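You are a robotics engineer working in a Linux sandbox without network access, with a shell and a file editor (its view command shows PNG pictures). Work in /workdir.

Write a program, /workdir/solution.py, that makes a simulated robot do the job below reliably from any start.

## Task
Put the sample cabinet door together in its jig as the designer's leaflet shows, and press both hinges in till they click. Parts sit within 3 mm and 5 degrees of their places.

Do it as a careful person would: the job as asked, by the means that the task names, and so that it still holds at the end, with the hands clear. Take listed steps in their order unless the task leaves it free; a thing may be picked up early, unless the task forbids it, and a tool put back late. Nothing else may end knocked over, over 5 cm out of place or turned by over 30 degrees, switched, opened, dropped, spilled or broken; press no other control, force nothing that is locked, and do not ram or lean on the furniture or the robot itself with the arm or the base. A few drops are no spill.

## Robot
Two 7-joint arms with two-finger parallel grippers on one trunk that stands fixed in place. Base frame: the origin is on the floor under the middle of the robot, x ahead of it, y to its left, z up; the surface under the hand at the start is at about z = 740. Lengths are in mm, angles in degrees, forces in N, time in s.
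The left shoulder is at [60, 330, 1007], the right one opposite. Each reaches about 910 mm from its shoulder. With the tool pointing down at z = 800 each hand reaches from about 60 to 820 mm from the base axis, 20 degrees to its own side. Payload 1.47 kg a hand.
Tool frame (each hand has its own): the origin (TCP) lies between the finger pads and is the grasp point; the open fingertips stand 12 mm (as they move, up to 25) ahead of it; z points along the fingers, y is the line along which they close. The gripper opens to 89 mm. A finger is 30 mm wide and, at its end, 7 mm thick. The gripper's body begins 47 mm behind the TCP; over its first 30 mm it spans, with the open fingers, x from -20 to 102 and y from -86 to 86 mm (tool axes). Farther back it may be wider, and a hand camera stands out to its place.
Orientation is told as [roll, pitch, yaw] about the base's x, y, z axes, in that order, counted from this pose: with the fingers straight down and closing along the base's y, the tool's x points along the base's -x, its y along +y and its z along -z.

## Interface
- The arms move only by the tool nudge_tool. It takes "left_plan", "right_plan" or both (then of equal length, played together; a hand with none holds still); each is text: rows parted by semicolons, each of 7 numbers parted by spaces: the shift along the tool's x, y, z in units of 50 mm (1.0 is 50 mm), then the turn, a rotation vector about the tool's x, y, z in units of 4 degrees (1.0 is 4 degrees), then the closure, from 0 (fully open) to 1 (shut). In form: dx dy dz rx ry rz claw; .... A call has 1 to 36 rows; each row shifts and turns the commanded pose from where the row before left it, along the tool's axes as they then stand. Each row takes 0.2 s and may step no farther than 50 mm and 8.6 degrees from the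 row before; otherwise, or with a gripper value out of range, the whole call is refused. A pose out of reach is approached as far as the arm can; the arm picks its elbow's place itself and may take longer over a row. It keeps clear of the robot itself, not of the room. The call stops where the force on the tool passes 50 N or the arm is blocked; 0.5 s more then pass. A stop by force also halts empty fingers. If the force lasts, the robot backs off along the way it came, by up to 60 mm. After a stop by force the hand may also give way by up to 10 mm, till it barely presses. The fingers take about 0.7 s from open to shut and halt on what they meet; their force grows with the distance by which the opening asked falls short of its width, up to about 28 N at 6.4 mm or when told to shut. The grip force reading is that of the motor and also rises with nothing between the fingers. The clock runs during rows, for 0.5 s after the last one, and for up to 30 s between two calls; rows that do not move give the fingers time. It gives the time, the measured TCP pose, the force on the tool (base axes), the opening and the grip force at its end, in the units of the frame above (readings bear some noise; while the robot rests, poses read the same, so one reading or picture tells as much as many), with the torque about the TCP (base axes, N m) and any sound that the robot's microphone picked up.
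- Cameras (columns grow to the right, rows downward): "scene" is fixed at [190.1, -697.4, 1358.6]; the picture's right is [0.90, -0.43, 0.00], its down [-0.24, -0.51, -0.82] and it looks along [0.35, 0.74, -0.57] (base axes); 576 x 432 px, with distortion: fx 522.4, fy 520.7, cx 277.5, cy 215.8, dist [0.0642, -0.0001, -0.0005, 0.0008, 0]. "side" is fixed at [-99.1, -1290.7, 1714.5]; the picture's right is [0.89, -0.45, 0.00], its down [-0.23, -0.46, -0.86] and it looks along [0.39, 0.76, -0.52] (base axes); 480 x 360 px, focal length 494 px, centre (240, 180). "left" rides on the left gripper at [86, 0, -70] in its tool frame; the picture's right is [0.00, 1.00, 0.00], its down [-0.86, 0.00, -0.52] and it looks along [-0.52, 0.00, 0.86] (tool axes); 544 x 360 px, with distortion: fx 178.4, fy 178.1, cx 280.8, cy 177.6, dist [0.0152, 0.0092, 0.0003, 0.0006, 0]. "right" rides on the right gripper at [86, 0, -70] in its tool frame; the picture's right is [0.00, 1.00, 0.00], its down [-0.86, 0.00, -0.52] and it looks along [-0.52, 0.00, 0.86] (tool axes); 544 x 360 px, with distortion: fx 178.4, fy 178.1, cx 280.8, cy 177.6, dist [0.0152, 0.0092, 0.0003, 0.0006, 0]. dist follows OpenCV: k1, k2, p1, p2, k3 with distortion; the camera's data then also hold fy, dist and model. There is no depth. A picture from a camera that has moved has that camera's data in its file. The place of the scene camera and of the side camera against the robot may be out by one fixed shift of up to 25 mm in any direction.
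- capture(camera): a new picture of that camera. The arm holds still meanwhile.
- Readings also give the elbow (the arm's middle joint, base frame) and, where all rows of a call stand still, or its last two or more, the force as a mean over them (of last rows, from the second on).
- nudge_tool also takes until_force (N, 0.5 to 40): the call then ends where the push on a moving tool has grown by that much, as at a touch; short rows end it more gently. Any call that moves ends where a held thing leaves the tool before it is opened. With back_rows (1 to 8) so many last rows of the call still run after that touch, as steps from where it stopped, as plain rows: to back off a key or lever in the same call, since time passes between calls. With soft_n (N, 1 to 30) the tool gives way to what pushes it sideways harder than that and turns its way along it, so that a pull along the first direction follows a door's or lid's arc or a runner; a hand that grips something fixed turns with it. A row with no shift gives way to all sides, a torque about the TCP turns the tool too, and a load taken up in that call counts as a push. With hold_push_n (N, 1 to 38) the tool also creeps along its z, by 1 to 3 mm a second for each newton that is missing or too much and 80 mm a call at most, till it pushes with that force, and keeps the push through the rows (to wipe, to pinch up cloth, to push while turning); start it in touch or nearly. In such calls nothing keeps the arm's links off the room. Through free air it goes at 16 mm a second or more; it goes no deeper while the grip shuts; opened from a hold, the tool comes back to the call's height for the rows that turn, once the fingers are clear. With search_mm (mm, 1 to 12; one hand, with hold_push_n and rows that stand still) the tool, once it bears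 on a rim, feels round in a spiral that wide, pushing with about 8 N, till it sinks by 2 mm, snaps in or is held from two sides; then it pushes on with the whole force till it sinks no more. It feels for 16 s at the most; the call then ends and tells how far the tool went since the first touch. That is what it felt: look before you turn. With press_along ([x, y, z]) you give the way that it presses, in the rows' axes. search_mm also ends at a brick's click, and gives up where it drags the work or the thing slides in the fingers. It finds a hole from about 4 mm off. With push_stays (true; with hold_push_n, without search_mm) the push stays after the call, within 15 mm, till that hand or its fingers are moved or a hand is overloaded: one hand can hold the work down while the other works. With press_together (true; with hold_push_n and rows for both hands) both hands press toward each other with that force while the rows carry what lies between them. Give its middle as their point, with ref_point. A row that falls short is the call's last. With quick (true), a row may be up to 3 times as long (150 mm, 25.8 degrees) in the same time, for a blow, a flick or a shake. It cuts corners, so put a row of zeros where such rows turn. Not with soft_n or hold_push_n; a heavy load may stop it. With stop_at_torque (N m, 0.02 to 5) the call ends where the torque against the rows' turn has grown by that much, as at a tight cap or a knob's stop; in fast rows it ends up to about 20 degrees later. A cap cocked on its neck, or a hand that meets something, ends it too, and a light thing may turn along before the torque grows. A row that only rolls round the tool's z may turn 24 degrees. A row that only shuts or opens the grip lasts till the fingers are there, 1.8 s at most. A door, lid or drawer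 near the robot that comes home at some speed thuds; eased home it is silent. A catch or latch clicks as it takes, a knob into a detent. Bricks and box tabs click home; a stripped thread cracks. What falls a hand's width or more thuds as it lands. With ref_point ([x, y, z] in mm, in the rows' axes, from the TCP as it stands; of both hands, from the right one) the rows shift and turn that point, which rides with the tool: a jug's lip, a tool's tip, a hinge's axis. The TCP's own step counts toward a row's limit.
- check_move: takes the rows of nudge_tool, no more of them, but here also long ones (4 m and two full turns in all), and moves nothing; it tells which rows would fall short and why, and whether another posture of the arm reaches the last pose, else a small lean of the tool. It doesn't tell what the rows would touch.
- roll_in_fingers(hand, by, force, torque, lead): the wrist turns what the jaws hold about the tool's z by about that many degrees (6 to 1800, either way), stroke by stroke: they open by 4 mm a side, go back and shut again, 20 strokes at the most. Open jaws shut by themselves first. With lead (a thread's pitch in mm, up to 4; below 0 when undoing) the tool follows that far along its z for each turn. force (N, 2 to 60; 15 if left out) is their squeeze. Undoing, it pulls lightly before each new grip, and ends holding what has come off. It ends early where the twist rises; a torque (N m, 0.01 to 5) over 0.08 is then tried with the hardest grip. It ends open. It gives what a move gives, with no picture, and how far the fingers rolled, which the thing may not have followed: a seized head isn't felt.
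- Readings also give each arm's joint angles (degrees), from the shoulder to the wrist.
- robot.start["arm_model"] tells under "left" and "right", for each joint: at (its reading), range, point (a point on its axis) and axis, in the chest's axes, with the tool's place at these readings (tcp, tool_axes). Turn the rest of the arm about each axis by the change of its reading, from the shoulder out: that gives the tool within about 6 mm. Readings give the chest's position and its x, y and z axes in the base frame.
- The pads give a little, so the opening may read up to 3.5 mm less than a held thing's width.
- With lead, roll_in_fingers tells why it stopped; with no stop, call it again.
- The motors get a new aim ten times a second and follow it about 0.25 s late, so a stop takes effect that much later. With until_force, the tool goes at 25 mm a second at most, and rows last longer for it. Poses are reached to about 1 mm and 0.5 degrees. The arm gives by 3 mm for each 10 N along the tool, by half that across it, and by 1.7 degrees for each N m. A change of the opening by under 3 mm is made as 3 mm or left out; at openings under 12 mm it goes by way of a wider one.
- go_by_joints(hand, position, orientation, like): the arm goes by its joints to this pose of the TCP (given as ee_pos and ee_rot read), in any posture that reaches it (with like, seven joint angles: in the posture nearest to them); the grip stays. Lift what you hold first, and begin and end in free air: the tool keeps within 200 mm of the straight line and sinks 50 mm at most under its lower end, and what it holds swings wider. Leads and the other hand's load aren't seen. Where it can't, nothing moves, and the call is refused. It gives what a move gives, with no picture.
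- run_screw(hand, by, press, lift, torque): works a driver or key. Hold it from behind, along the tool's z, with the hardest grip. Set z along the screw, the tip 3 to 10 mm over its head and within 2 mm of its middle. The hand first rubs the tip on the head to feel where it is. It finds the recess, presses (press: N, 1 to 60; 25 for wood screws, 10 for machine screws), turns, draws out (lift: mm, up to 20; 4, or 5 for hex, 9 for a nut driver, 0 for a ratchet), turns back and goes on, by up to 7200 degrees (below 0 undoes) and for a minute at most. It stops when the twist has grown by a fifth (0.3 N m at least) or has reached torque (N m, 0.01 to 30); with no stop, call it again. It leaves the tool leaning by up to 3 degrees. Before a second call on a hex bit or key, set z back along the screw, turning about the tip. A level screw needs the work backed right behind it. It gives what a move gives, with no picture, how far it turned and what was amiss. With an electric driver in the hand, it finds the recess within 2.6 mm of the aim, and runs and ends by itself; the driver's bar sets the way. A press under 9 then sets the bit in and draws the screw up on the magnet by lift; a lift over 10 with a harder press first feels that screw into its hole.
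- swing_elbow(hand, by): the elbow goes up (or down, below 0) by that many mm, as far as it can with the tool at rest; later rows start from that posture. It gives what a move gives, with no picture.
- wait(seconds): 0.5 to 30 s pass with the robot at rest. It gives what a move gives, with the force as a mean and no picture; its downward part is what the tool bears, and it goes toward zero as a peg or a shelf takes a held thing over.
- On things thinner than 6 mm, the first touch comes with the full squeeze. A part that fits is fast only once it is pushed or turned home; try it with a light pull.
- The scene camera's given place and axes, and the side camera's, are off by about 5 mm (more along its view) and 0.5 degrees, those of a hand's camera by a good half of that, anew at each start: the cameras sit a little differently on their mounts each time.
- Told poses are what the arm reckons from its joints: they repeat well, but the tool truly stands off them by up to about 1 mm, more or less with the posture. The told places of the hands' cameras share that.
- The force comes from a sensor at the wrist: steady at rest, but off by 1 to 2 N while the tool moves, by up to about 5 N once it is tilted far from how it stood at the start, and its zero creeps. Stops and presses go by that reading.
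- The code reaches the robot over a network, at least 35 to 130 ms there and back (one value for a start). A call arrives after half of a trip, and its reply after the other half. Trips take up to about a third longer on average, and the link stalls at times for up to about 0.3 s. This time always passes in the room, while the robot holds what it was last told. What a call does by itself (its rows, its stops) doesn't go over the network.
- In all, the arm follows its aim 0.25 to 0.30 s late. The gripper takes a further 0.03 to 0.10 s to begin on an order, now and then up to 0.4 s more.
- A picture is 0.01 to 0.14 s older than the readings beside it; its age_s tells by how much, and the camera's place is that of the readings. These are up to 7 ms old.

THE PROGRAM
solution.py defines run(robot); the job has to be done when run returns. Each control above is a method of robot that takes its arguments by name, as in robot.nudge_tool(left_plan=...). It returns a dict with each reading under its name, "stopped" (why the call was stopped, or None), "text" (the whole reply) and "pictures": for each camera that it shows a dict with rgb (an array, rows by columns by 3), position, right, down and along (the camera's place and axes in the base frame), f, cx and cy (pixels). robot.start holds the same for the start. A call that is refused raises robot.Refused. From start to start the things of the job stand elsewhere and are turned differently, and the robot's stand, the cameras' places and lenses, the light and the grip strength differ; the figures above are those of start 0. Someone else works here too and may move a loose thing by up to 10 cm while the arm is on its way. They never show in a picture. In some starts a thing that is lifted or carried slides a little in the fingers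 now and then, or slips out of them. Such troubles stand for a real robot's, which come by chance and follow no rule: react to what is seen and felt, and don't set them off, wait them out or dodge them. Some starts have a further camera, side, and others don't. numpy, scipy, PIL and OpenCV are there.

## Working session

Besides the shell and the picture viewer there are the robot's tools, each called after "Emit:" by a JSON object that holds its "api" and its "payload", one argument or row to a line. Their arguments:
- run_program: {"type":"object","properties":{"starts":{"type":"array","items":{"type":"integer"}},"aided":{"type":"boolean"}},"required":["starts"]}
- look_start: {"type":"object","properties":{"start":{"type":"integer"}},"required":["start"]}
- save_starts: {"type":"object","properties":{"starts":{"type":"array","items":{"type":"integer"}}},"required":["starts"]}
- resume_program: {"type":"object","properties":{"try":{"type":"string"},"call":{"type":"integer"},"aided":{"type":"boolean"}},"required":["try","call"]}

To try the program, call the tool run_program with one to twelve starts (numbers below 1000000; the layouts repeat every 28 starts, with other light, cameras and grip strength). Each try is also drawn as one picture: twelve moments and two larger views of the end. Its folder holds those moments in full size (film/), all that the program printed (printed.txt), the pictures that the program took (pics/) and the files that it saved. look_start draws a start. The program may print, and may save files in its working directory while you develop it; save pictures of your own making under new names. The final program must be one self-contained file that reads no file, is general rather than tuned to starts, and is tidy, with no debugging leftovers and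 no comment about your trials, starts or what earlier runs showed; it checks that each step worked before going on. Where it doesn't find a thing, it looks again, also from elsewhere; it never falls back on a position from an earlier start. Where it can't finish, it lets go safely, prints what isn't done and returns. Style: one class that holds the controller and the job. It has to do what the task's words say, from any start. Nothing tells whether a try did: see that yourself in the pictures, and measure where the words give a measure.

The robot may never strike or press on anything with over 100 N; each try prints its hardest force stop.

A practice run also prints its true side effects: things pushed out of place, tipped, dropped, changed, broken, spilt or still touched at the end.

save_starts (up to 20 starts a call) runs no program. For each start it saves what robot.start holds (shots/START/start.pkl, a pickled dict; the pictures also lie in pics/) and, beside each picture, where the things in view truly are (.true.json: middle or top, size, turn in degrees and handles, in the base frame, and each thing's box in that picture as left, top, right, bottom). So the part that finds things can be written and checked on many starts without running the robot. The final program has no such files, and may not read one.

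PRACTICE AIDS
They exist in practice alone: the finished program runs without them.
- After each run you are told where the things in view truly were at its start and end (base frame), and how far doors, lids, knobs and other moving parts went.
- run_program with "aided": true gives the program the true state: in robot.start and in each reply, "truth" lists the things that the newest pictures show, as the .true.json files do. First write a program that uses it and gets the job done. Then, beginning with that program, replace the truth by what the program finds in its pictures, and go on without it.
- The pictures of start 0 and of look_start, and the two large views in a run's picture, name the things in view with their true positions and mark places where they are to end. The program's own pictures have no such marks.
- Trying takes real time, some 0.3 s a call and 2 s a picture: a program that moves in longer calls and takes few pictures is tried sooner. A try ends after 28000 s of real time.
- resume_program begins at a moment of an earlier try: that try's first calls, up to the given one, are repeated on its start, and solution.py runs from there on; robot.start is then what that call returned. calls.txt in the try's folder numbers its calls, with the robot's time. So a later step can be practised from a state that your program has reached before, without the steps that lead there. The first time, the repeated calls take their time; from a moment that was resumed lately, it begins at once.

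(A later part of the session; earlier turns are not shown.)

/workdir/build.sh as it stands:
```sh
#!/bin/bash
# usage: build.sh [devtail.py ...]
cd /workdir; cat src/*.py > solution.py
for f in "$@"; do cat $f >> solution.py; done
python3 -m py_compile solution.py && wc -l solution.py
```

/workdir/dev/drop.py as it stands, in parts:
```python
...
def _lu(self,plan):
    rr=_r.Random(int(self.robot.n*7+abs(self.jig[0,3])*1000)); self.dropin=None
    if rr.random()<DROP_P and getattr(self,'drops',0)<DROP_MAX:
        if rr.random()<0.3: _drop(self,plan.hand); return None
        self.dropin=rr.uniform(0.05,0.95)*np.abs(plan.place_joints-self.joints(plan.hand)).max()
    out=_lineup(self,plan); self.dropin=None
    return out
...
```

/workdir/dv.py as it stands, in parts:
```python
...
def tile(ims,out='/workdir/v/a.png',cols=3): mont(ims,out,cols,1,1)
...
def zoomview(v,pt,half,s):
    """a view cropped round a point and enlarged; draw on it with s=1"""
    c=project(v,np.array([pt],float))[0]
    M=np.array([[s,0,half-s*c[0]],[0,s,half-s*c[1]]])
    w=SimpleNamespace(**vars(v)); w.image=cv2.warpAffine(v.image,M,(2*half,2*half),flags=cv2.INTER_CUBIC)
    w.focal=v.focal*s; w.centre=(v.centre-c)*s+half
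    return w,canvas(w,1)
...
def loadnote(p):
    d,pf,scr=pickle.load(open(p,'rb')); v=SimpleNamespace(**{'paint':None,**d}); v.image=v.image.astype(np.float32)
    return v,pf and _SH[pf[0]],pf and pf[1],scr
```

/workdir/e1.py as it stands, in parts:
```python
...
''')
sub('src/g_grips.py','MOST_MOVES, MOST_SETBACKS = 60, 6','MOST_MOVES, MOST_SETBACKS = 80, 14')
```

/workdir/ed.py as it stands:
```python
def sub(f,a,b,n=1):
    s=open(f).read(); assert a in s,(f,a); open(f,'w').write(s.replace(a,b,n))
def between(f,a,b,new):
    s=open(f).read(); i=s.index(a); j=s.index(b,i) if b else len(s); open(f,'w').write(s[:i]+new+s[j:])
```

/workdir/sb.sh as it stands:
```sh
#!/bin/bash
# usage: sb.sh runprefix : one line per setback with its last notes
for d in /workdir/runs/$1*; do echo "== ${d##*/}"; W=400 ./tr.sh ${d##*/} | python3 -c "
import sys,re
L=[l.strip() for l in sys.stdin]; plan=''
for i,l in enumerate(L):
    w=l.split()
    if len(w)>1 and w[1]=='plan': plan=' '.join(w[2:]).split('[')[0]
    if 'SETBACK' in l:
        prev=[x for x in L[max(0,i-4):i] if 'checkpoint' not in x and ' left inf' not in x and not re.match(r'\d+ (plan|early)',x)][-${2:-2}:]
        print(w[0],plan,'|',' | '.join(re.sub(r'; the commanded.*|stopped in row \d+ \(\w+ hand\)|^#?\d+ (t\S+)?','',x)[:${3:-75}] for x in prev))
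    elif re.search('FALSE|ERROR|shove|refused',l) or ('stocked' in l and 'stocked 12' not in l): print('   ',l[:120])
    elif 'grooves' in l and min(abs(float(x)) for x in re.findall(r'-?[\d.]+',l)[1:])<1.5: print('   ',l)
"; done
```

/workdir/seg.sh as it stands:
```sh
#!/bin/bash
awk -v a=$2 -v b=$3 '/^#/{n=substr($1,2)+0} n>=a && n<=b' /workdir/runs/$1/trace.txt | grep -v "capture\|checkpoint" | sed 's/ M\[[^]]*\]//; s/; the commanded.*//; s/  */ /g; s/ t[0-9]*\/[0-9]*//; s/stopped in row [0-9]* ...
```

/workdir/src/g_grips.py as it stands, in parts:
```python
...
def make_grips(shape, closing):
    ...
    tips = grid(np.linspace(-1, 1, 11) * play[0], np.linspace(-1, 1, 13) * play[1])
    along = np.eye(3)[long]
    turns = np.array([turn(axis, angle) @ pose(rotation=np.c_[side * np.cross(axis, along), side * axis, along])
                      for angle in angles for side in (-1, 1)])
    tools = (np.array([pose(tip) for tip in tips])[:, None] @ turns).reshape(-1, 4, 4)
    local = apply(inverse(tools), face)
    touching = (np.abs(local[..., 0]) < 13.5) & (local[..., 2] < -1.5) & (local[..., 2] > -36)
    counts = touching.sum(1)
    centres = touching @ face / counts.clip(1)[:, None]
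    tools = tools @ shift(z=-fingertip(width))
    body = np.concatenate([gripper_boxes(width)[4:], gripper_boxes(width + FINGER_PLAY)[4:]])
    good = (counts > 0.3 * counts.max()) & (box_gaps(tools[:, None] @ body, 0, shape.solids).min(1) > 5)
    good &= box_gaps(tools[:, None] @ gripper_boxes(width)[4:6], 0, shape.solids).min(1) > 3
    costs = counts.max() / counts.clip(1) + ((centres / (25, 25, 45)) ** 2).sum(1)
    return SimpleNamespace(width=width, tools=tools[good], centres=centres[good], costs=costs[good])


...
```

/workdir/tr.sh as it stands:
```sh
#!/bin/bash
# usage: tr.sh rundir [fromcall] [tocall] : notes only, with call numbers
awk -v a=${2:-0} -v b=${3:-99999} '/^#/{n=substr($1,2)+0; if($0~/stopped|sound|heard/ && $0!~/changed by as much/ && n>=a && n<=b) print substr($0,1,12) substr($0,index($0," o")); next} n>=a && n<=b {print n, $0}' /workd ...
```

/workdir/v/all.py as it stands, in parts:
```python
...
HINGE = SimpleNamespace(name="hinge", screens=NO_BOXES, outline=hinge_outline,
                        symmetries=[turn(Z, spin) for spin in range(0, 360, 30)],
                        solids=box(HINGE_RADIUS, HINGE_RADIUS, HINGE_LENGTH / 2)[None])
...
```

```bash
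cd /workdir && for d in runs/02[0-3]_* runs/02[89]_* runs/034*; do W=200 ./tr.sh ${d##*/} 2>/dev/null | awk -v d=${d##*/} '/ plan /{p=$0} /INJECT/{inj=1} / plan /{inj=0} /held thing left/{if(!inj) print d, $1, substr(p,1,110)}'; done; ./seg.sh 034_start54 752 763 | cut -c1-170;  ./seg.sh 034_start54 820 831 | cut -c1-170
```

```text
020_start4 #324 313 plan left slat the teal slat of row 3 1.70 [1.47 0.23 0. ] 0 [-0. -0. -1. -0. 0. 21.27] [1. 1.]
022_start19 #54 51 plan right hinge None 8.82 [2.03 0.56 6.23] 0.00 14.00 [0.98 0. -0.17 -22.68 0. 7.02] [0. 0.68]
022_start4 #178 170 plan left slat the cream slat of row 1 5.02 [3.88 0.01 1.12] 0 8.00 [0. 0.34 -0.94 0. 27.99 26.97] [-1. -1
023_start30 #235 222 plan left rail the right end rail 3.54 [2.09 0.08 1.36] 0 45.00 [0.98 0. 0.17 -17.66 0. -12.98] [8.17 -0.6
023_start34 #153 139 plan left slat the teal slat of row 1 4.92 [3.88 0. 1.04] 0 8.00 [0. 0.34 -0.94 0. 27.99 26.97] [1. 1.]
023_start34 #235 226 plan left slat the cream slat of row 1 5.00 [3.88 0. 1.11] 0 8.00 [-0. -0.34 -0.94 -0. -27.99 26.97] [-2. 
023_start34 #457 444 plan left slat the cream slat of row 2 1.59 [1.47 0. 0.12] 0 8.00 [0. 0. 1. 0. -0. -21.27] [-1. -1.]
023_start38 #858 771 plan left slat the cream slat of row 1 8.80 [3.38 0.1 5.32] 32 8.00 [0. -0.34 -0.94 0. 20.67 30.57] [-1. -
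023_start38 #1016 1004 plan left slat the cream slat of row 1 13.47 [2.58 0.4 10.49] 75 40.00 [-1. 0. -0. 21.99 -12.17 -0. ] [-3
023_start39 #560 550 plan left slat the teal slat of row 1 12.28 [2.5 0.04 9.74] 75 40.00 [-0.87 0.5 0. 18.77 12.34 0. ] [2. 2.
029_start54 #132 122 plan right rail the middle rail 2.84 [1.95 0.28 0.61] 0 45.00 [0.94 0. 0.34 -16.61 0. -8.01] [0. 0.38]
029_start54 #360 350 plan left slat the cream slat of row 3 2.85 [2. 0.01 0.84] 0 8.00 [0. 0.17 -0.98 0. -4.32 24.49] [-1. -1.]
034_start54 #762 751 plan right hinge the right hinge 3.71 [1.99 0. 1.72] 5 14.00 [1. -0. 0. -23.06 -0. 13.33] [-1. 1.]
034_start54 #830 819 plan right hinge the right hinge 11.16 [3.02 4.97 3.17] 8 14.00 [0.98 -0. -0.17 -22.68 -0. 12.35] [-0.47 1
#752 nudge right p[682.4, -177.1, 807.0] F[-0.2, 0.4, 0.1] o25.6
#753 go_by right p[680.9, -224.2, 859.0] F[-0.4, -0.1, 0.7] o25.6 [ 8 37 3 83 -2 60 -97] dq 3
 > pick 40.00 0.95 [-0.64 0.11 0. ] -0.03
#755 nudge right u6 p[679.3, -224.9, 819.9] F[-0.5, 0.0, 0.4] o25.6
 > pick 0 0.95 [-0.11 -0.73 0. ] 0.05
#757 nudge right u6 p[680.1, -225.9, 779.7] F[-0.1, 0.1, 0.4] o25.6
#758 nudge right p[680.1, -225.9, 779.9] F[-0.4, -0.1, 0.6] o13.6
#759 nudge right u12 p[679.9, -226.0, 838.8] F[-0.4, 0.0, -0.1] o13.1
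#760 go_by right p[705.2, -91.2, 960.2] F[-0.6, 0.2, 0.5] o13.1 [ 27 24 -9 98 27 29 -73] dq 2
#761 go_by right p[686.0, -95.1, 1081.7] F[-0.6, 0.1, 0.2] o13.1 [ 48 11 -23 112 55 0 -46] dq 3
-- refused go_by_joints it found no way there; nothing moved
#762 go_by right p[656.0, -141.3, 1103.1] F[-0.4, -0.1, 0.4] o0.0 [ 51 4 -22 118 72 -14 -36] dq 8 heard: thud stopped (right hand): the held thing lef
 > left inf
#763 nudge right p[656.0, -141.2, 1103.0] F[-0.3, 0.0, 0.4] o25.9
#820 nudge right p[703.3, -167.0, 833.4] F[-0.2, -0.1, 0.3] o50.9
#821 go_by right p[759.2, -181.7, 848.2] F[-0.2, 0.5, 0.3] o50.9 [ 0 52 21 65 -23 58 -149] dq 1
 > pick 40.00 1.00 [ 0.57 -0.43 -0. ] 0.49
#823 nudge right u6 p[766.3, -183.2, 808.3] F[-0.4, -0.2, 0.4] o50.9
 > pick 0 1.00 [ 0.66 -0.36 -0. ] 0.36
#825 nudge right u6 p[773.8, -183.5, 770.1] F[-0.6, 0.0, 0.4] o50.9
#826 nudge right p[773.9, -183.8, 770.9] F[-0.6, -0.6, 2.2] o14.1
#827 nudge right u12 p[773.5, -184.4, 829.4] F[-0.5, 0.3, -0.2] o14.1
#828 go_by right p[707.7, -184.1, 844.8] F[-1.1, 0.1, 0.3] o14.1 [ -10 62 24 51 14 81 -142] dq 1
#829 go_by right p[693.1, -196.6, 998.8] F[-0.5, 0.5, -0.2] o14.1 [ -20 66 26 44 53 103 -134] dq 2
#830 go_by right p[634.8, -172.2, 997.0] F[-1.0, 0.1, 2.5] o0.0 [ -15 56 15 58 57 109 -131] dq 14 heard: thud stopped (right hand): the held thing lef
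 > left inf
#831 nudge right p[635.5, -172.5, 993.5] F[-0.4, 0.5, 0.6] o25.9
```

```bash
cd /workdir && python3 - <<'E'
from ed import *
f='src/g_grips.py'
sub(f,'''    centres = touching @ face / counts.clip(1)[:, None]
''','''    centres = touching @ face / counts.clip(1)[:, None]
    depths = -(touching * local[..., 2]).sum(1) / counts.clip(1)
''')
sub(f,'((centres / (25, 25, 45)) ** 2).sum(1)\n','((centres / (25, 25, 45)) ** 2).sum(1) + ((3.7 - depths).clip(0) / 1.5) ** 2\n')
E
cat > t7.py <<'E'
exec(open('dv.py').read())
ims=[]
for f in sorted(glob.glob('runs/029*/n*_examine.pkl'))+sorted(glob.glob('runs/029*/n*_grip1.pkl')):
    v,sh,fr,scr=loadnote(f)
    if sh is HINGE:
        d=np.linalg.norm(v.camera[:3,3]-fr[:3,3]); ims.append(zoomview(v,fr[:3,3],110,110/(22*v.focal[0]/d))[1])
print(len(ims)); tile(ims[:12]+ims[-12:],cols=6)
E
python3 t7.py
```

```text
62
```

View /workdir/v/a.png

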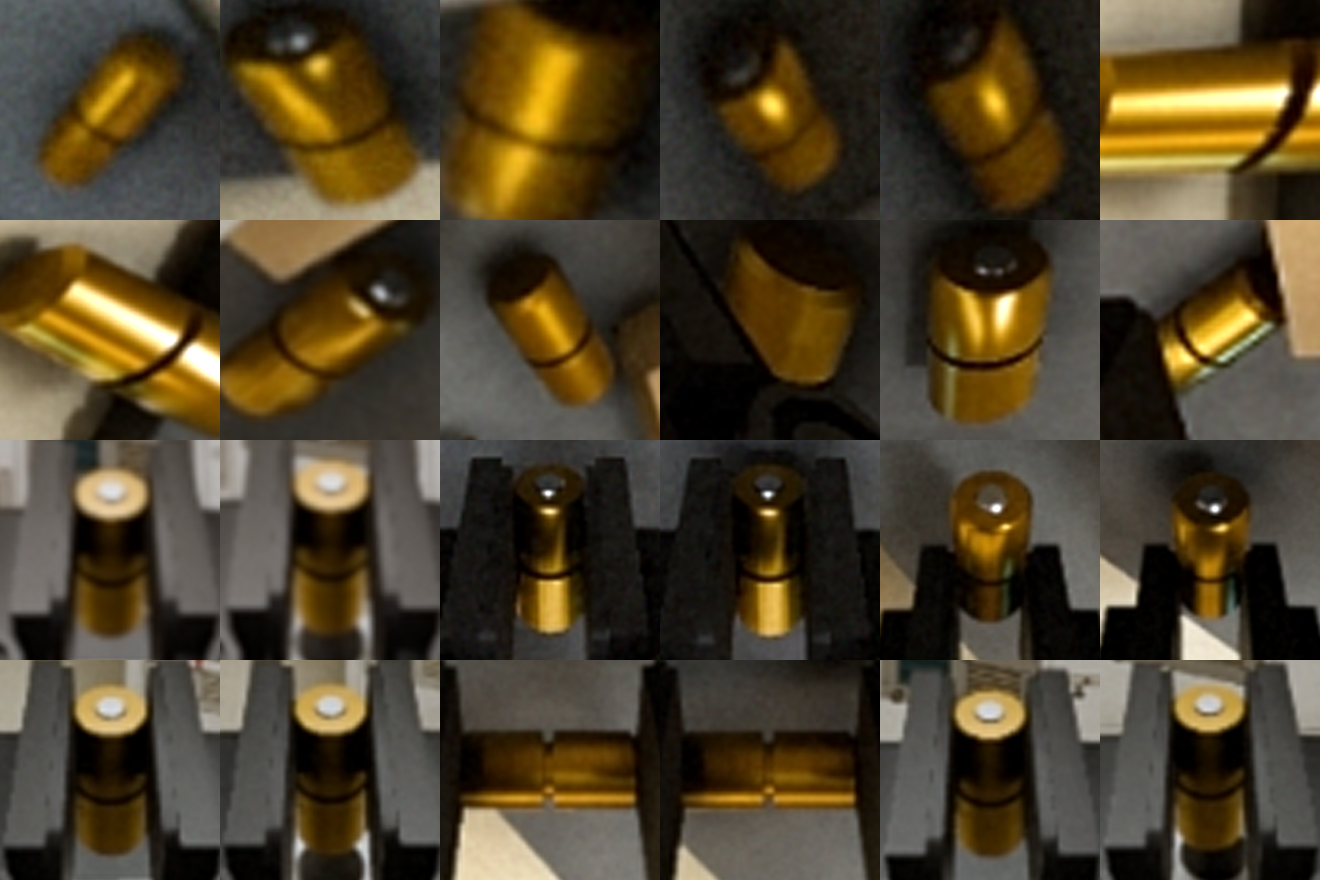

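```bash
cd /workdir && sed -i 's/^DROP_P=.*/DROP_P=0.3; DROP_MAX=3/; s/if rr.random()<0.3: _drop/if rr.random()<0.1: _drop/; s/rr.uniform(0.05,0.95)\*np.abs/rr.uniform(0.55,0.99)*np.abs/' dev/drop.py && ./build.sh dev/log.py dev/drop.py; rm -rf runs/02[0-2]_*/im*.npy runs/02[0-2]_*/pics
```

```text
2595 solution.py
```

Emit:
{"api": "run_program", "payload": {
  "starts": [59,60,62,63,65,68,75,77],
  "aided": true
}}

```text
start 59: the program ran to its end; ended at 2457 s after 1458 calls; force stops 0; side effects: none; picture: runs/035_start59/film.png
truly, at the start (base frame, mm): end rail middle [801.0, -250.0, 760.0], turned 17.0 degrees; middle rail middle [559.0, -300.0, 760.0], turned 18.0 degrees; end rail middle [798.0, -82.0, 760.0], turned -5.0 degrees; beadboard slat middle [485.0, 280.0, 769.0], turned -90.0 degrees; beadboard slat middle [593.0, 280.0, 769.0], turned -90.0 degrees; beadboard slat middle [755.0, 280.0, 769.0], turned -90.0 degrees; beadboard slat middle [539.0, 280.0, 769.0], turned -90.0 degrees; beadboard slat middle [647.0, 280.0, 769.0], turned -90.0 degrees; beadboard slat middle [701.0, 280.0, 769.0], turned -90.0 degrees; hinge stile middle [495.0, -30.0, 771.0], turned -89.0 degrees; barrel hinge middle [538.0, -458.0, 747.0], turned 55.0 degrees; barrel hinge middle [724.0, -381.0, 756.0], turned 128.0 degrees; knob stile middle [600.0, -30.0, 771.0], turned -90.0 degrees; door kit board middle [625.0, -30.0, 756.0], turned -90.0 degrees
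truly, at the end (base frame, mm): end rail middle [616.0, 147.0, 847.0], turned -90.0 degrees; middle rail middle [616.0, -30.0, 847.0], turned 90.0 degrees; end rail middle [616.0, -208.0, 847.0], turned 90.0 degrees; beadboard slat middle [616.0, 58.0, 846.0], turned -90.0 degrees; beadboard slat middle [616.0, 58.0, 806.0], turned -90.0 degrees; beadboard slat middle [616.0, 58.0, 886.0], turned -90.0 degrees; beadboard slat middle [616.0, -120.0, 886.0], turned 90.0 degrees; beadboard slat middle [616.0, -119.0, 846.0], turned -90.0 degrees; beadboard slat middle [615.0, -119.0, 806.0], turned -90.0 degrees; hinge stile middle [616.0, -31.0, 923.0], turned -90.0 degrees; barrel hinge middle [616.0, -161.0, 947.0], turned -86.0 degrees; barrel hinge middle [616.0, 99.0, 947.0], turned 169.0 degrees
The door is assembled.

start 60: the program ran to its end; ended at 1807 s after 1013 calls; force stops 0; side effects: none; picture: runs/035_start60/film.png
truly, at the start (base frame, mm): end rail middle [652.0, -324.0, 760.0], turned 75.0 degrees; middle rail middle [679.0, -41.0, 760.0], turned 118.0 degrees; end rail middle [686.0, -243.0, 760.0], turned -144.0 degrees; beadboard slat middle [385.0, 330.0, 769.0], turned -90.0 degrees; beadboard slat middle [493.0, 330.0, 769.0], turned -90.0 degrees; beadboard slat middle [655.0, 330.0, 769.0], turned -90.0 degrees; beadboard slat middle [439.0, 330.0, 769.0], turned -90.0 degrees; beadboard slat middle [547.0, 330.0, 769.0], turned -90.0 degrees; beadboard slat middle [601.0, 330.0, 769.0], turned -90.0 degrees; hinge stile middle [395.0, 20.0, 771.0], turned -89.0 degrees; barrel hinge middle [408.0, -381.0, 747.0], turned 178.0 degrees; barrel hinge middle [599.0, -41.0, 756.0], turned -73.0 degrees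; knob stile middle [500.0, 20.0, 771.0], turned -90.0 degrees; door kit board middle [525.0, 20.0, 756.0], turned -90.0 degrees
truly, at the end (base frame, mm): end rail middle [516.0, -158.0, 847.0], turned 90.0 degrees; middle rail middle [516.0, 19.0, 847.0], turned -90.0 degrees; end rail middle [516.0, 197.0, 847.0], turned -90.0 degrees; beadboard slat middle [516.0, 108.0, 886.0], turned -90.0 degrees; beadboard slat middle [516.0, 108.0, 846.0], turned -90.0 degrees; beadboard slat middle [516.0, 109.0, 806.0], turned -90.0 degrees; beadboard slat middle [516.0, -69.0, 886.0], turned -90.0 degrees; beadboard slat middle [516.0, -69.0, 846.0], turned -90.0 degrees; beadboard slat middle [516.0, -70.0, 806.0], turned -90.0 degrees; hinge stile middle [516.0, 20.0, 923.0], turned -90.0 degrees; barrel hinge middle [515.0, -110.0, 947.0], turned -24.0 degrees; barrel hinge middle [516.0, 150.0, 947.0], turned -62.0 degrees; drink can ring pull middle [553.0, -623.0, 1024.0], turned to -0.0 degrees (shut 0.0, open 100.0)
truly, parts that move: drink can ring pull turns from 0 (shut) to 100 (open) degrees: -0 at the start, -0 to -0 on the way, -0 at the end
The door is assembled.

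start 62: the program ran to its end; ended at 1959 s after 916 calls; force stops 0; side effects: none; picture: runs/035_start62/film.png
truly, at the start (base frame, mm): end rail middle [512.0, -364.0, 771.0], turned -103.0 degrees; middle rail middle [685.0, -103.0, 760.0], turned -96.0 degrees; end rail middle [712.0, -222.0, 760.0], turned 26.0 degrees; beadboard slat middle [435.0, 330.0, 769.0], turned -90.0 degrees; beadboard slat middle [543.0, 330.0, 769.0], turned -90.0 degrees; beadboard slat middle [705.0, 330.0, 769.0], turned -90.0 degrees; beadboard slat middle [489.0, 330.0, 769.0], turned -90.0 degrees; beadboard slat middle [597.0, 330.0, 769.0], turned -90.0 degrees; beadboard slat middle [651.0, 330.0, 769.0], turned -90.0 degrees; hinge stile middle [445.0, 20.0, 771.0], turned -89.0 degrees; barrel hinge middle [721.0, -315.0, 756.0], turned -112.0 degrees; barrel hinge middle [643.0, -381.0, 747.0], turned -94.0 degrees; knob stile middle [550.0, 20.0, 771.0], turned -90.0 degrees; door kit board middle [575.0, 20.0, 756.0], turned -90.0 degrees
truly, at the end (base frame, mm): end rail middle [630.0, 446.0, 768.0], turned 90.0 degrees; middle rail middle [565.0, 20.0, 847.0], turned 90.0 degrees; end rail middle [565.0, -158.0, 847.0], turned 89.0 degrees; beadboard slat middle [435.0, 330.0, 769.0], turned -90.0 degrees; beadboard slat middle [543.0, 330.0, 769.0], turned -90.0 degrees; beadboard slat middle [705.0, 330.0, 769.0], turned -90.0 degrees; beadboard slat middle [489.0, 330.0, 769.0], turned -90.0 degrees; beadboard slat middle [595.0, 330.0, 769.0], turned -90.0 degrees; beadboard slat middle [651.0, 330.0, 769.0], turned -89.0 degrees; hinge stile middle [445.0, 20.0, 771.0], turned -89.0 degrees; barrel hinge middle [721.0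, -315.0, 756.0], turned -112.0 degrees; barrel hinge middle [643.0, -381.0, 747.0], turned -94.0 degrees
Not in place: the left end rail, the teal slat of row 1, the cream slat of row 1, the teal slat of row 2, the cream slat of row 2, the teal slat of row 3, the cream slat of row 3, the hinge stile, the left hinge, the right hinge

start 63: the program ran to its end; ended at 1862 s after 1047 calls; force stops 0; side effects: none; picture: runs/035_start63/film.png
truly, at the start (base frame, mm): end rail middle [674.0, -153.0, 760.0], turned 173.0 degrees; middle rail middle [593.0, -128.0, 799.0], turned -89.0 degrees; end rail middle [735.0, -301.0, 760.0], turned 142.0 degrees; beadboard slat middle [435.0, 330.0, 769.0], turned -90.0 degrees; beadboard slat middle [543.0, 330.0, 769.0], turned -90.0 degrees; beadboard slat middle [705.0, 330.0, 769.0], turned -90.0 degrees; beadboard slat middle [489.0, 330.0, 769.0], turned -90.0 degrees; beadboard slat middle [597.0, 330.0, 769.0], turned -90.0 degrees; beadboard slat middle [651.0, 330.0, 769.0], turned -90.0 degrees; hinge stile middle [445.0, 20.0, 771.0], turned -89.0 degrees; barrel hinge middle [547.0, -286.0, 756.0], turned 148.0 degrees; barrel hinge middle [680.0, -56.0, 756.0], turned 148.0 degrees; knob stile middle [550.0, 20.0, 771.0], turned -90.0 degrees; door kit board middle [575.0, 20.0, 756.0], turned -90.0 degrees
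truly, at the end (base frame, mm): end rail middle [565.0, -157.0, 847.0], turned 90.0 degrees; middle rail middle [565.0, 21.0, 847.0], turned 90.0 degrees; end rail middle [565.0, 198.0, 847.0], turned -90.0 degrees; beadboard slat middle [565.0, 110.0, 846.0], turned -90.0 degrees; beadboard slat middle [565.0, 109.0, 806.0], turned -90.0 degrees; beadboard slat middle [565.0, 110.0, 886.0], turned 90.0 degrees; beadboard slat middle [565.0, -67.0, 886.0], turned 90.0 degrees; beadboard slat middle [565.0, -68.0, 846.0], turned -90.0 degrees; beadboard slat middle [565.0, -68.0, 806.0], turned -90.0 degrees; hinge stile middle [565.0, 20.0, 923.0], turned -90.0 degrees; barrel hinge middle [565.0, -110.0, 947.0], turned 160.0 degrees; barrel hinge middle [565.0, 150.0, 947.0], turned 173.0 degrees
truly, parts that move: drink can ring pull turns from 0 (shut) to 100 (open) degrees: -0 at the start, -0 to -0 on the way, -0 at the end
The door is assembled.

start 65: the program ran to its end; ended at 2496 s after 1292 calls; force stops 0; side effects: none; picture: runs/035_start65/film.png
truly, at the start (base frame, mm): end rail middle [690.0, -260.0, 760.0], turned 70.0 degrees; middle rail middle [649.0, -160.0, 760.0], turned 15.0 degrees; end rail middle [700.0, -103.0, 760.0], turned -3.0 degrees; beadboard slat middle [385.0, 280.0, 769.0], turned -90.0 degrees; beadboard slat middle [493.0, 280.0, 769.0], turned -90.0 degrees; beadboard slat middle [655.0, 280.0, 769.0], turned -90.0 degrees; beadboard slat middle [439.0, 280.0, 769.0], turned -90.0 degrees; beadboard slat middle [547.0, 280.0, 769.0], turned -90.0 degrees; beadboard slat middle [601.0, 280.0, 769.0], turned -90.0 degrees; hinge stile middle [395.0, -30.0, 771.0], turned -89.0 degrees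; barrel hinge middle [582.0, -311.0, 756.0], turned -20.0 degrees; barrel hinge middle [351.0, -332.0, 756.0], turned 36.0 degrees; knob stile middle [500.0, -30.0, 771.0], turned -90.0 degrees; door kit board middle [525.0, -30.0, 756.0], turned -90.0 degrees; door leaflet middle [844.0, -45.0, 873.0], turned -89.0 degrees
truly, at the end (base frame, mm): end rail middle [515.0, -207.0, 847.0], turned 90.0 degrees; middle rail middle [515.0, -30.0, 847.0], turned 89.0 degrees; end rail middle [515.0, 147.0, 847.0], turned -89.0 degrees; beadboard slat middle [516.0, 58.0, 846.0], turned 90.0 degrees; beadboard slat middle [476.0, 351.0, 759.0], turned -93.0 degrees; beadboard slat middle [515.0, 59.0, 806.0], turned -90.0 degrees; beadboard slat middle [515.0, -118.0, 886.0], turned -90.0 degrees; beadboard slat middle [515.0, -119.0, 846.0], turned -90.0 degrees; beadboard slat middle [515.0, -118.0, 806.0], turned -90.0 degrees; hinge stile middle [395.0, -30.0, 771.0], turned -89.0 degrees; barrel hinge middle [582.0, -311.0, 756.0], turned -20.0 degrees; barrel hinge middle [351.0, -332.0, 756.0], turned 36.0 degrees
truly, parts that move: drink can ring pull turns from 0 (shut) to 100 (open) degrees: -0 at the start, -0 to -0 on the way, -0 at the end
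Not in place: the teal slat of row 3, the hinge stile, the left hinge, the right hinge

start 68: the program ran to its end; ended at 2218 s after 1257 calls; force stops 0; side effects: none; picture: runs/035_start68/film.png
truly, at the start (base frame, mm): end rail middle [507.0, -117.0, 760.0], turned 177.0 degrees; middle rail middle [456.0, -184.0, 755.0], turned -149.0 degrees; end rail middle [815.0, -100.0, 760.0], turned -121.0 degrees; beadboard slat middle [535.0, 330.0, 769.0], turned -90.0 degrees; beadboard slat middle [643.0, 330.0, 769.0], turned -90.0 degrees; beadboard slat middle [805.0, 330.0, 769.0], turned -90.0 degrees; beadboard slat middle [589.0, 330.0, 769.0], turned -90.0 degrees; beadboard slat middle [697.0, 330.0, 769.0], turned -90.0 degrees; beadboard slat middle [751.0, 330.0, 769.0], turned -90.0 degrees; hinge stile middle [545.0, 20.0, 771.0], turned -89.0 degrees; barrel hinge middle [513.0, -415.0, 747.0], turned -93.0 degrees; barrel hinge middle [712.0, -273.0, 756.0], turned 101.0 degrees
truly, at the end (base frame, mm): end rail middle [664.0, 198.0, 847.0], turned -90.0 degrees; middle rail middle [665.0, 20.0, 847.0], turned -90.0 degrees; end rail middle [665.0, -157.0, 847.0], turned 90.0 degrees; beadboard slat middle [487.0, 337.0, 751.0], turned -84.0 degrees; beadboard slat middle [665.0, 110.0, 806.0], turned -90.0 degrees; beadboard slat middle [665.0, 111.0, 846.0], turned -90.0 degrees; beadboard slat middle [665.0, -68.0, 886.0], turned 90.0 degrees; beadboard slat middle [665.0, -68.0, 846.0], turned -90.0 degrees; beadboard slat middle [665.0, -67.0, 806.0], turned 90.0 degrees; hinge stile middle [580.0, 29.0, 771.0], turned -90.0 degrees; barrel hinge middle [513.0, -415.0, 747.0], turned -93.0 degrees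; barrel hinge middle [712.0, -273.0, 756.0], turned 101.0 degrees
truly, parts that move: drink can ring pull turns from 0 (shut) to 100 (open) degrees: -0 at the start, -0 to -0 on the way, -0 at the end
Not in place: the teal slat of row 3, the hinge stile, the left hinge, the right hinge

start 75: the program ran to its end; ended at 1586 s after 879 calls; force stops 0; side effects: none; picture: runs/035_start75/film.png
truly, at the start (base frame, mm): end rail middle [733.0, -352.0, 760.0], turned -99.0 degrees; middle rail middle [506.0, -365.0, 760.0], turned -87.0 degrees; end rail middle [601.0, -242.0, 769.0], turned -176.0 degrees; beadboard slat middle [535.0, 330.0, 769.0], turned -90.0 degrees; beadboard slat middle [643.0, 330.0, 769.0], turned -90.0 degrees; beadboard slat middle [805.0, 330.0, 769.0], turned -90.0 degrees; beadboard slat middle [589.0, 330.0, 769.0], turned -90.0 degrees; beadboard slat middle [697.0, 330.0, 769.0], turned -90.0 degrees; beadboard slat middle [751.0, 330.0, 769.0], turned -90.0 degrees; hinge stile middle [538.0, 44.0, 771.0], turned -100.0 degrees; barrel hinge middle [745.0, -30.0, 756.0], turned 50.0 degrees; barrel hinge middle [813.0, -212.0, 756.0], turned 141.0 degrees; knob stile middle [650.0, 20.0, 771.0], turned -90.0 degrees; door kit board middle [675.0, 20.0, 756.0], turned -90.0 degrees
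truly, at the end (base frame, mm): end rail middle [665.0, -157.0, 847.0], turned 90.0 degrees; middle rail middle [664.0, 20.0, 847.0], turned 90.0 degrees; end rail middle [663.0, 198.0, 847.0], turned -90.0 degrees; beadboard slat middle [664.0, 110.0, 806.0], turned -90.0 degrees; beadboard slat middle [664.0, 109.0, 846.0], turned -90.0 degrees; beadboard slat middle [664.0, 108.0, 886.0], turned -90.0 degrees; beadboard slat middle [664.0, -69.0, 806.0], turned 90.0 degrees; beadboard slat middle [664.0, -68.0, 846.0], turned -90.0 degrees; beadboard slat middle [665.0, -69.0, 886.0], turned 90.0 degrees; hinge stile middle [664.0, 20.0, 923.0], turned -90.0 degrees; barrel hinge middle [665.0, -110.0, 947.0], turned 168.0 degrees; barrel hinge middle [664.0, 150.0, 947.0], turned -180.0 degrees
truly, parts that move: drink can ring pull turns from 0 (shut) to 100 (open) degrees: -0 at the start, -0 to -0 on the way, -0 at the end
The door is assembled.

start 77: the program ran to its end; ended at 4710 s after 2003 calls; force stops 0; side effects: none; picture: runs/035_start77/film.png
truly, at the start (base frame, mm): end rail middle [805.0, -200.0, 760.0], turned 2.0 degrees; middle rail middle [687.0, -337.0, 757.0], turned -111.0 degrees; end rail middle [515.0, -185.0, 780.0], turned -19.0 degrees; beadboard slat middle [485.0, 380.0, 769.0], turned -90.0 degrees; beadboard slat middle [593.0, 380.0, 769.0], turned -90.0 degrees; beadboard slat middle [755.0, 380.0, 769.0], turned -90.0 degrees; beadboard slat middle [539.0, 380.0, 769.0], turned -90.0 degrees; beadboard slat middle [647.0, 380.0, 769.0], turned -90.0 degrees; beadboard slat middle [701.0, 380.0, 769.0], turned -90.0 degrees; hinge stile middle [495.0, 70.0, 771.0], turned -89.0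 degrees; barrel hinge middle [554.0, -28.0, 756.0], turned -15.0 degrees; barrel hinge middle [788.0, -35.0, 756.0], turned 82.0 degrees; knob stile middle [600.0, 70.0, 771.0], turned -90.0 degrees; door kit board middle [625.0, 70.0, 756.0], turned -90.0 degrees
truly, at the end (base frame, mm): end rail middle [615.0, 247.0, 847.0], turned -89.0 degrees; middle rail middle [616.0, 71.0, 847.0], turned 90.0 degrees; end rail middle [616.0, -107.0, 847.0], turned 90.0 degrees; beadboard slat middle [517.0, 96.0, 753.0], turned -114.0 degrees; beadboard slat middle [621.0, 392.0, 765.0], turned -91.0 degrees; beadboard slat middle [615.0, 159.0, 806.0], turned -90.0 degrees; beadboard slat middle [517.0, 345.0, 761.0], turned -90.0 degrees; beadboard slat middle [616.0, -18.0, 846.0], turned -90.0 degrees; beadboard slat middle [616.0, -17.0, 806.0], turned 90.0 degrees; hinge stile middle [408.0, 94.0, 751.0], turned -90.0 degrees; barrel hinge middle [506.0, -109.0, 756.0], turned -31.0 degrees; barrel hinge middle [788.0, -35.0, 756.0], turned 82.0 degrees
truly, parts that move: drink can ring pull turns from 0 (shut) to 100 (open) degrees: -0 at the start, -0 to -0 on the way, -0 at the end
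Not in place: the teal slat of row 2, the teal slat of row 3, the cream slat of row 3, the hinge stile, the left hinge, the right hinge
```

```bash
cd /workdir
for s in 62 65 68; do ./sb.sh 035_start$s 1 60 | grep -v refused | cut -c1-130 | awk '{k=$0; sub(/^ *[0-9]+/,"",k); if(k!=l) print; l=k}' | head -24; done
```

```text
== 035_start62
61 right rail the left end rail 1.94  | INJECT drop rail [2. -31. 161.]
107 left rail the left end rail 3.10  | INJECT drop rail [114. 147. 142.]
246 left rail the left end rail 9.30  |  o59.1 heard: thud
294  | examine 1 0.69 [0. 0.]
333  | examine 1 0.68 [0. 0.]
373  | examine 1 0.66 [0. 0.]
413  | examine 1 0.67 [0. 0.]
492  | examine 1 0.64 [0. 0.]
532  | examine 1 0.68 [0. 0.]
571  | examine 1 0.63 [0. 0.]
610  | examine 1 0.65 [0. 0.]
648  | examine 1 0.69 [0. 0.]
689  | examine 1 0.62 [0. 0.]
    717 FALSE slat [652. 330. 772.] 3.61
726  | examine 1 0.70 [0. 0.]
    757 stocked 11 7s
    799 shove push rail [0. 80. 0.] left
802  | shove push rail [0. 80. 0.] left
    836 shove drag rail [0. 80. 0.] left
845  | press -0.75 [-1.3 -0.3 5.2]
    877 FALSE rail [626. 391. 775.] 4.57
    881 shove push rail [0. 55. 0.] left
884  | shove push rail [0. 55. 0.] left
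== 035_start65
138 right rail the middle rail 2.97  |  o7.9 : the held thing left the tool
210 right rail the middle rail 2.95  | seated 0.20
264 right rail the middle rail 2.22  |  o0.0 [42 14 -1 122 -78 51 110] dq 29 heard: thud stopped (r
420 left slat the teal slat of row 2 1.89  | INJECT drop slat [-65. 287. 102.]
507 left slat the teal slat of row 2 2.00  | INJECT drop slat [-59. 220. 189.]
    546 stocked 11 10s
    677 shove push slat [0. 80. 0.] left
680  | shove push slat [0. 80. 0.] left
    720 FALSE slat [472. 351. 756.] 3.74
745 left slat the teal slat of row 3 11.86  | sight 0.70 57 [-0.31 -0.45 -0.07] -0.17
828 left slat the teal slat of row 3 14.17  | sight 0.86 125 [0.05 -0.3 0.1 ] 0.02
896 left slat the teal slat of row 3 10.72  | sight 0.61 96 [-0.24 -0.06 -0.35] -0.18
938  | 
== 035_start68
61 right rail the middle rail 3.24  | INJECT drop rail [-210. -203. 69.]
270 left slat the teal slat of row 1 5.04  | INJECT drop slat [-164. 320. 96.]
361 left slat the cream slat of row 1 10.19  |  o22.0 heard: thud
    403 stocked 11 21s
637 left slat the teal slat of row 3 12.57  | sight 0.81 94 [0.89 0.03 0.42] -0.03
683  | stocked 12 1s
724  | stocked 12 3s
766  | stocked 12 2s
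806  | stocked 12 3s
846  | stocked 12 2s
968  | stocked 12 1s
1010  | stocked 12 2s
1051  | stocked 12 1s
1131  | stocked 12 2s
1172  | stocked 12 1s
1212  | stocked 12 8s
```

```bash
cd /workdir && ls && wc -l src/*.py && ls runs | tail -20
```

```text
__pycache__
build.sh
dev
dv.py
e1.py
e2.py
e3.py
e4.py
ed.py
geo.py
meas.py
mont.py
pics
rs.sh
runs
sb.sh
seg.sh
shots
solution.py
src
start0
t1.py
t10.py
t11.py
t12.py
t2.py
t3.py
t4.py
t5.py
t6.py
t7.py
t8.py
t9.py
tr.sh
trace.txt
truth.py
v
    18 src/a_const.py
   175 src/b_geom.py
   144 src/c_arm.py
   181 src/d_vision.py
    87 src/e_shapes.py
   543 src/f_find.py
    94 src/g_grips.py
    50 src/h_seats.py
   356 src/m_control.py
   199 src/n_plan.py
   127 src/o_handle.py
    89 src/p_job.py
   221 src/q_hands.py
   184 src/r_job.py
  2468 total
028_start46
029_start48
029_start51
029_start52
029_start53
029_start54
029_start55
030_start54
031_start54
032_start54
033_start54
034_start54
035_start59
035_start60
035_start62
035_start63
035_start65
035_start68
035_start75
035_start77
```

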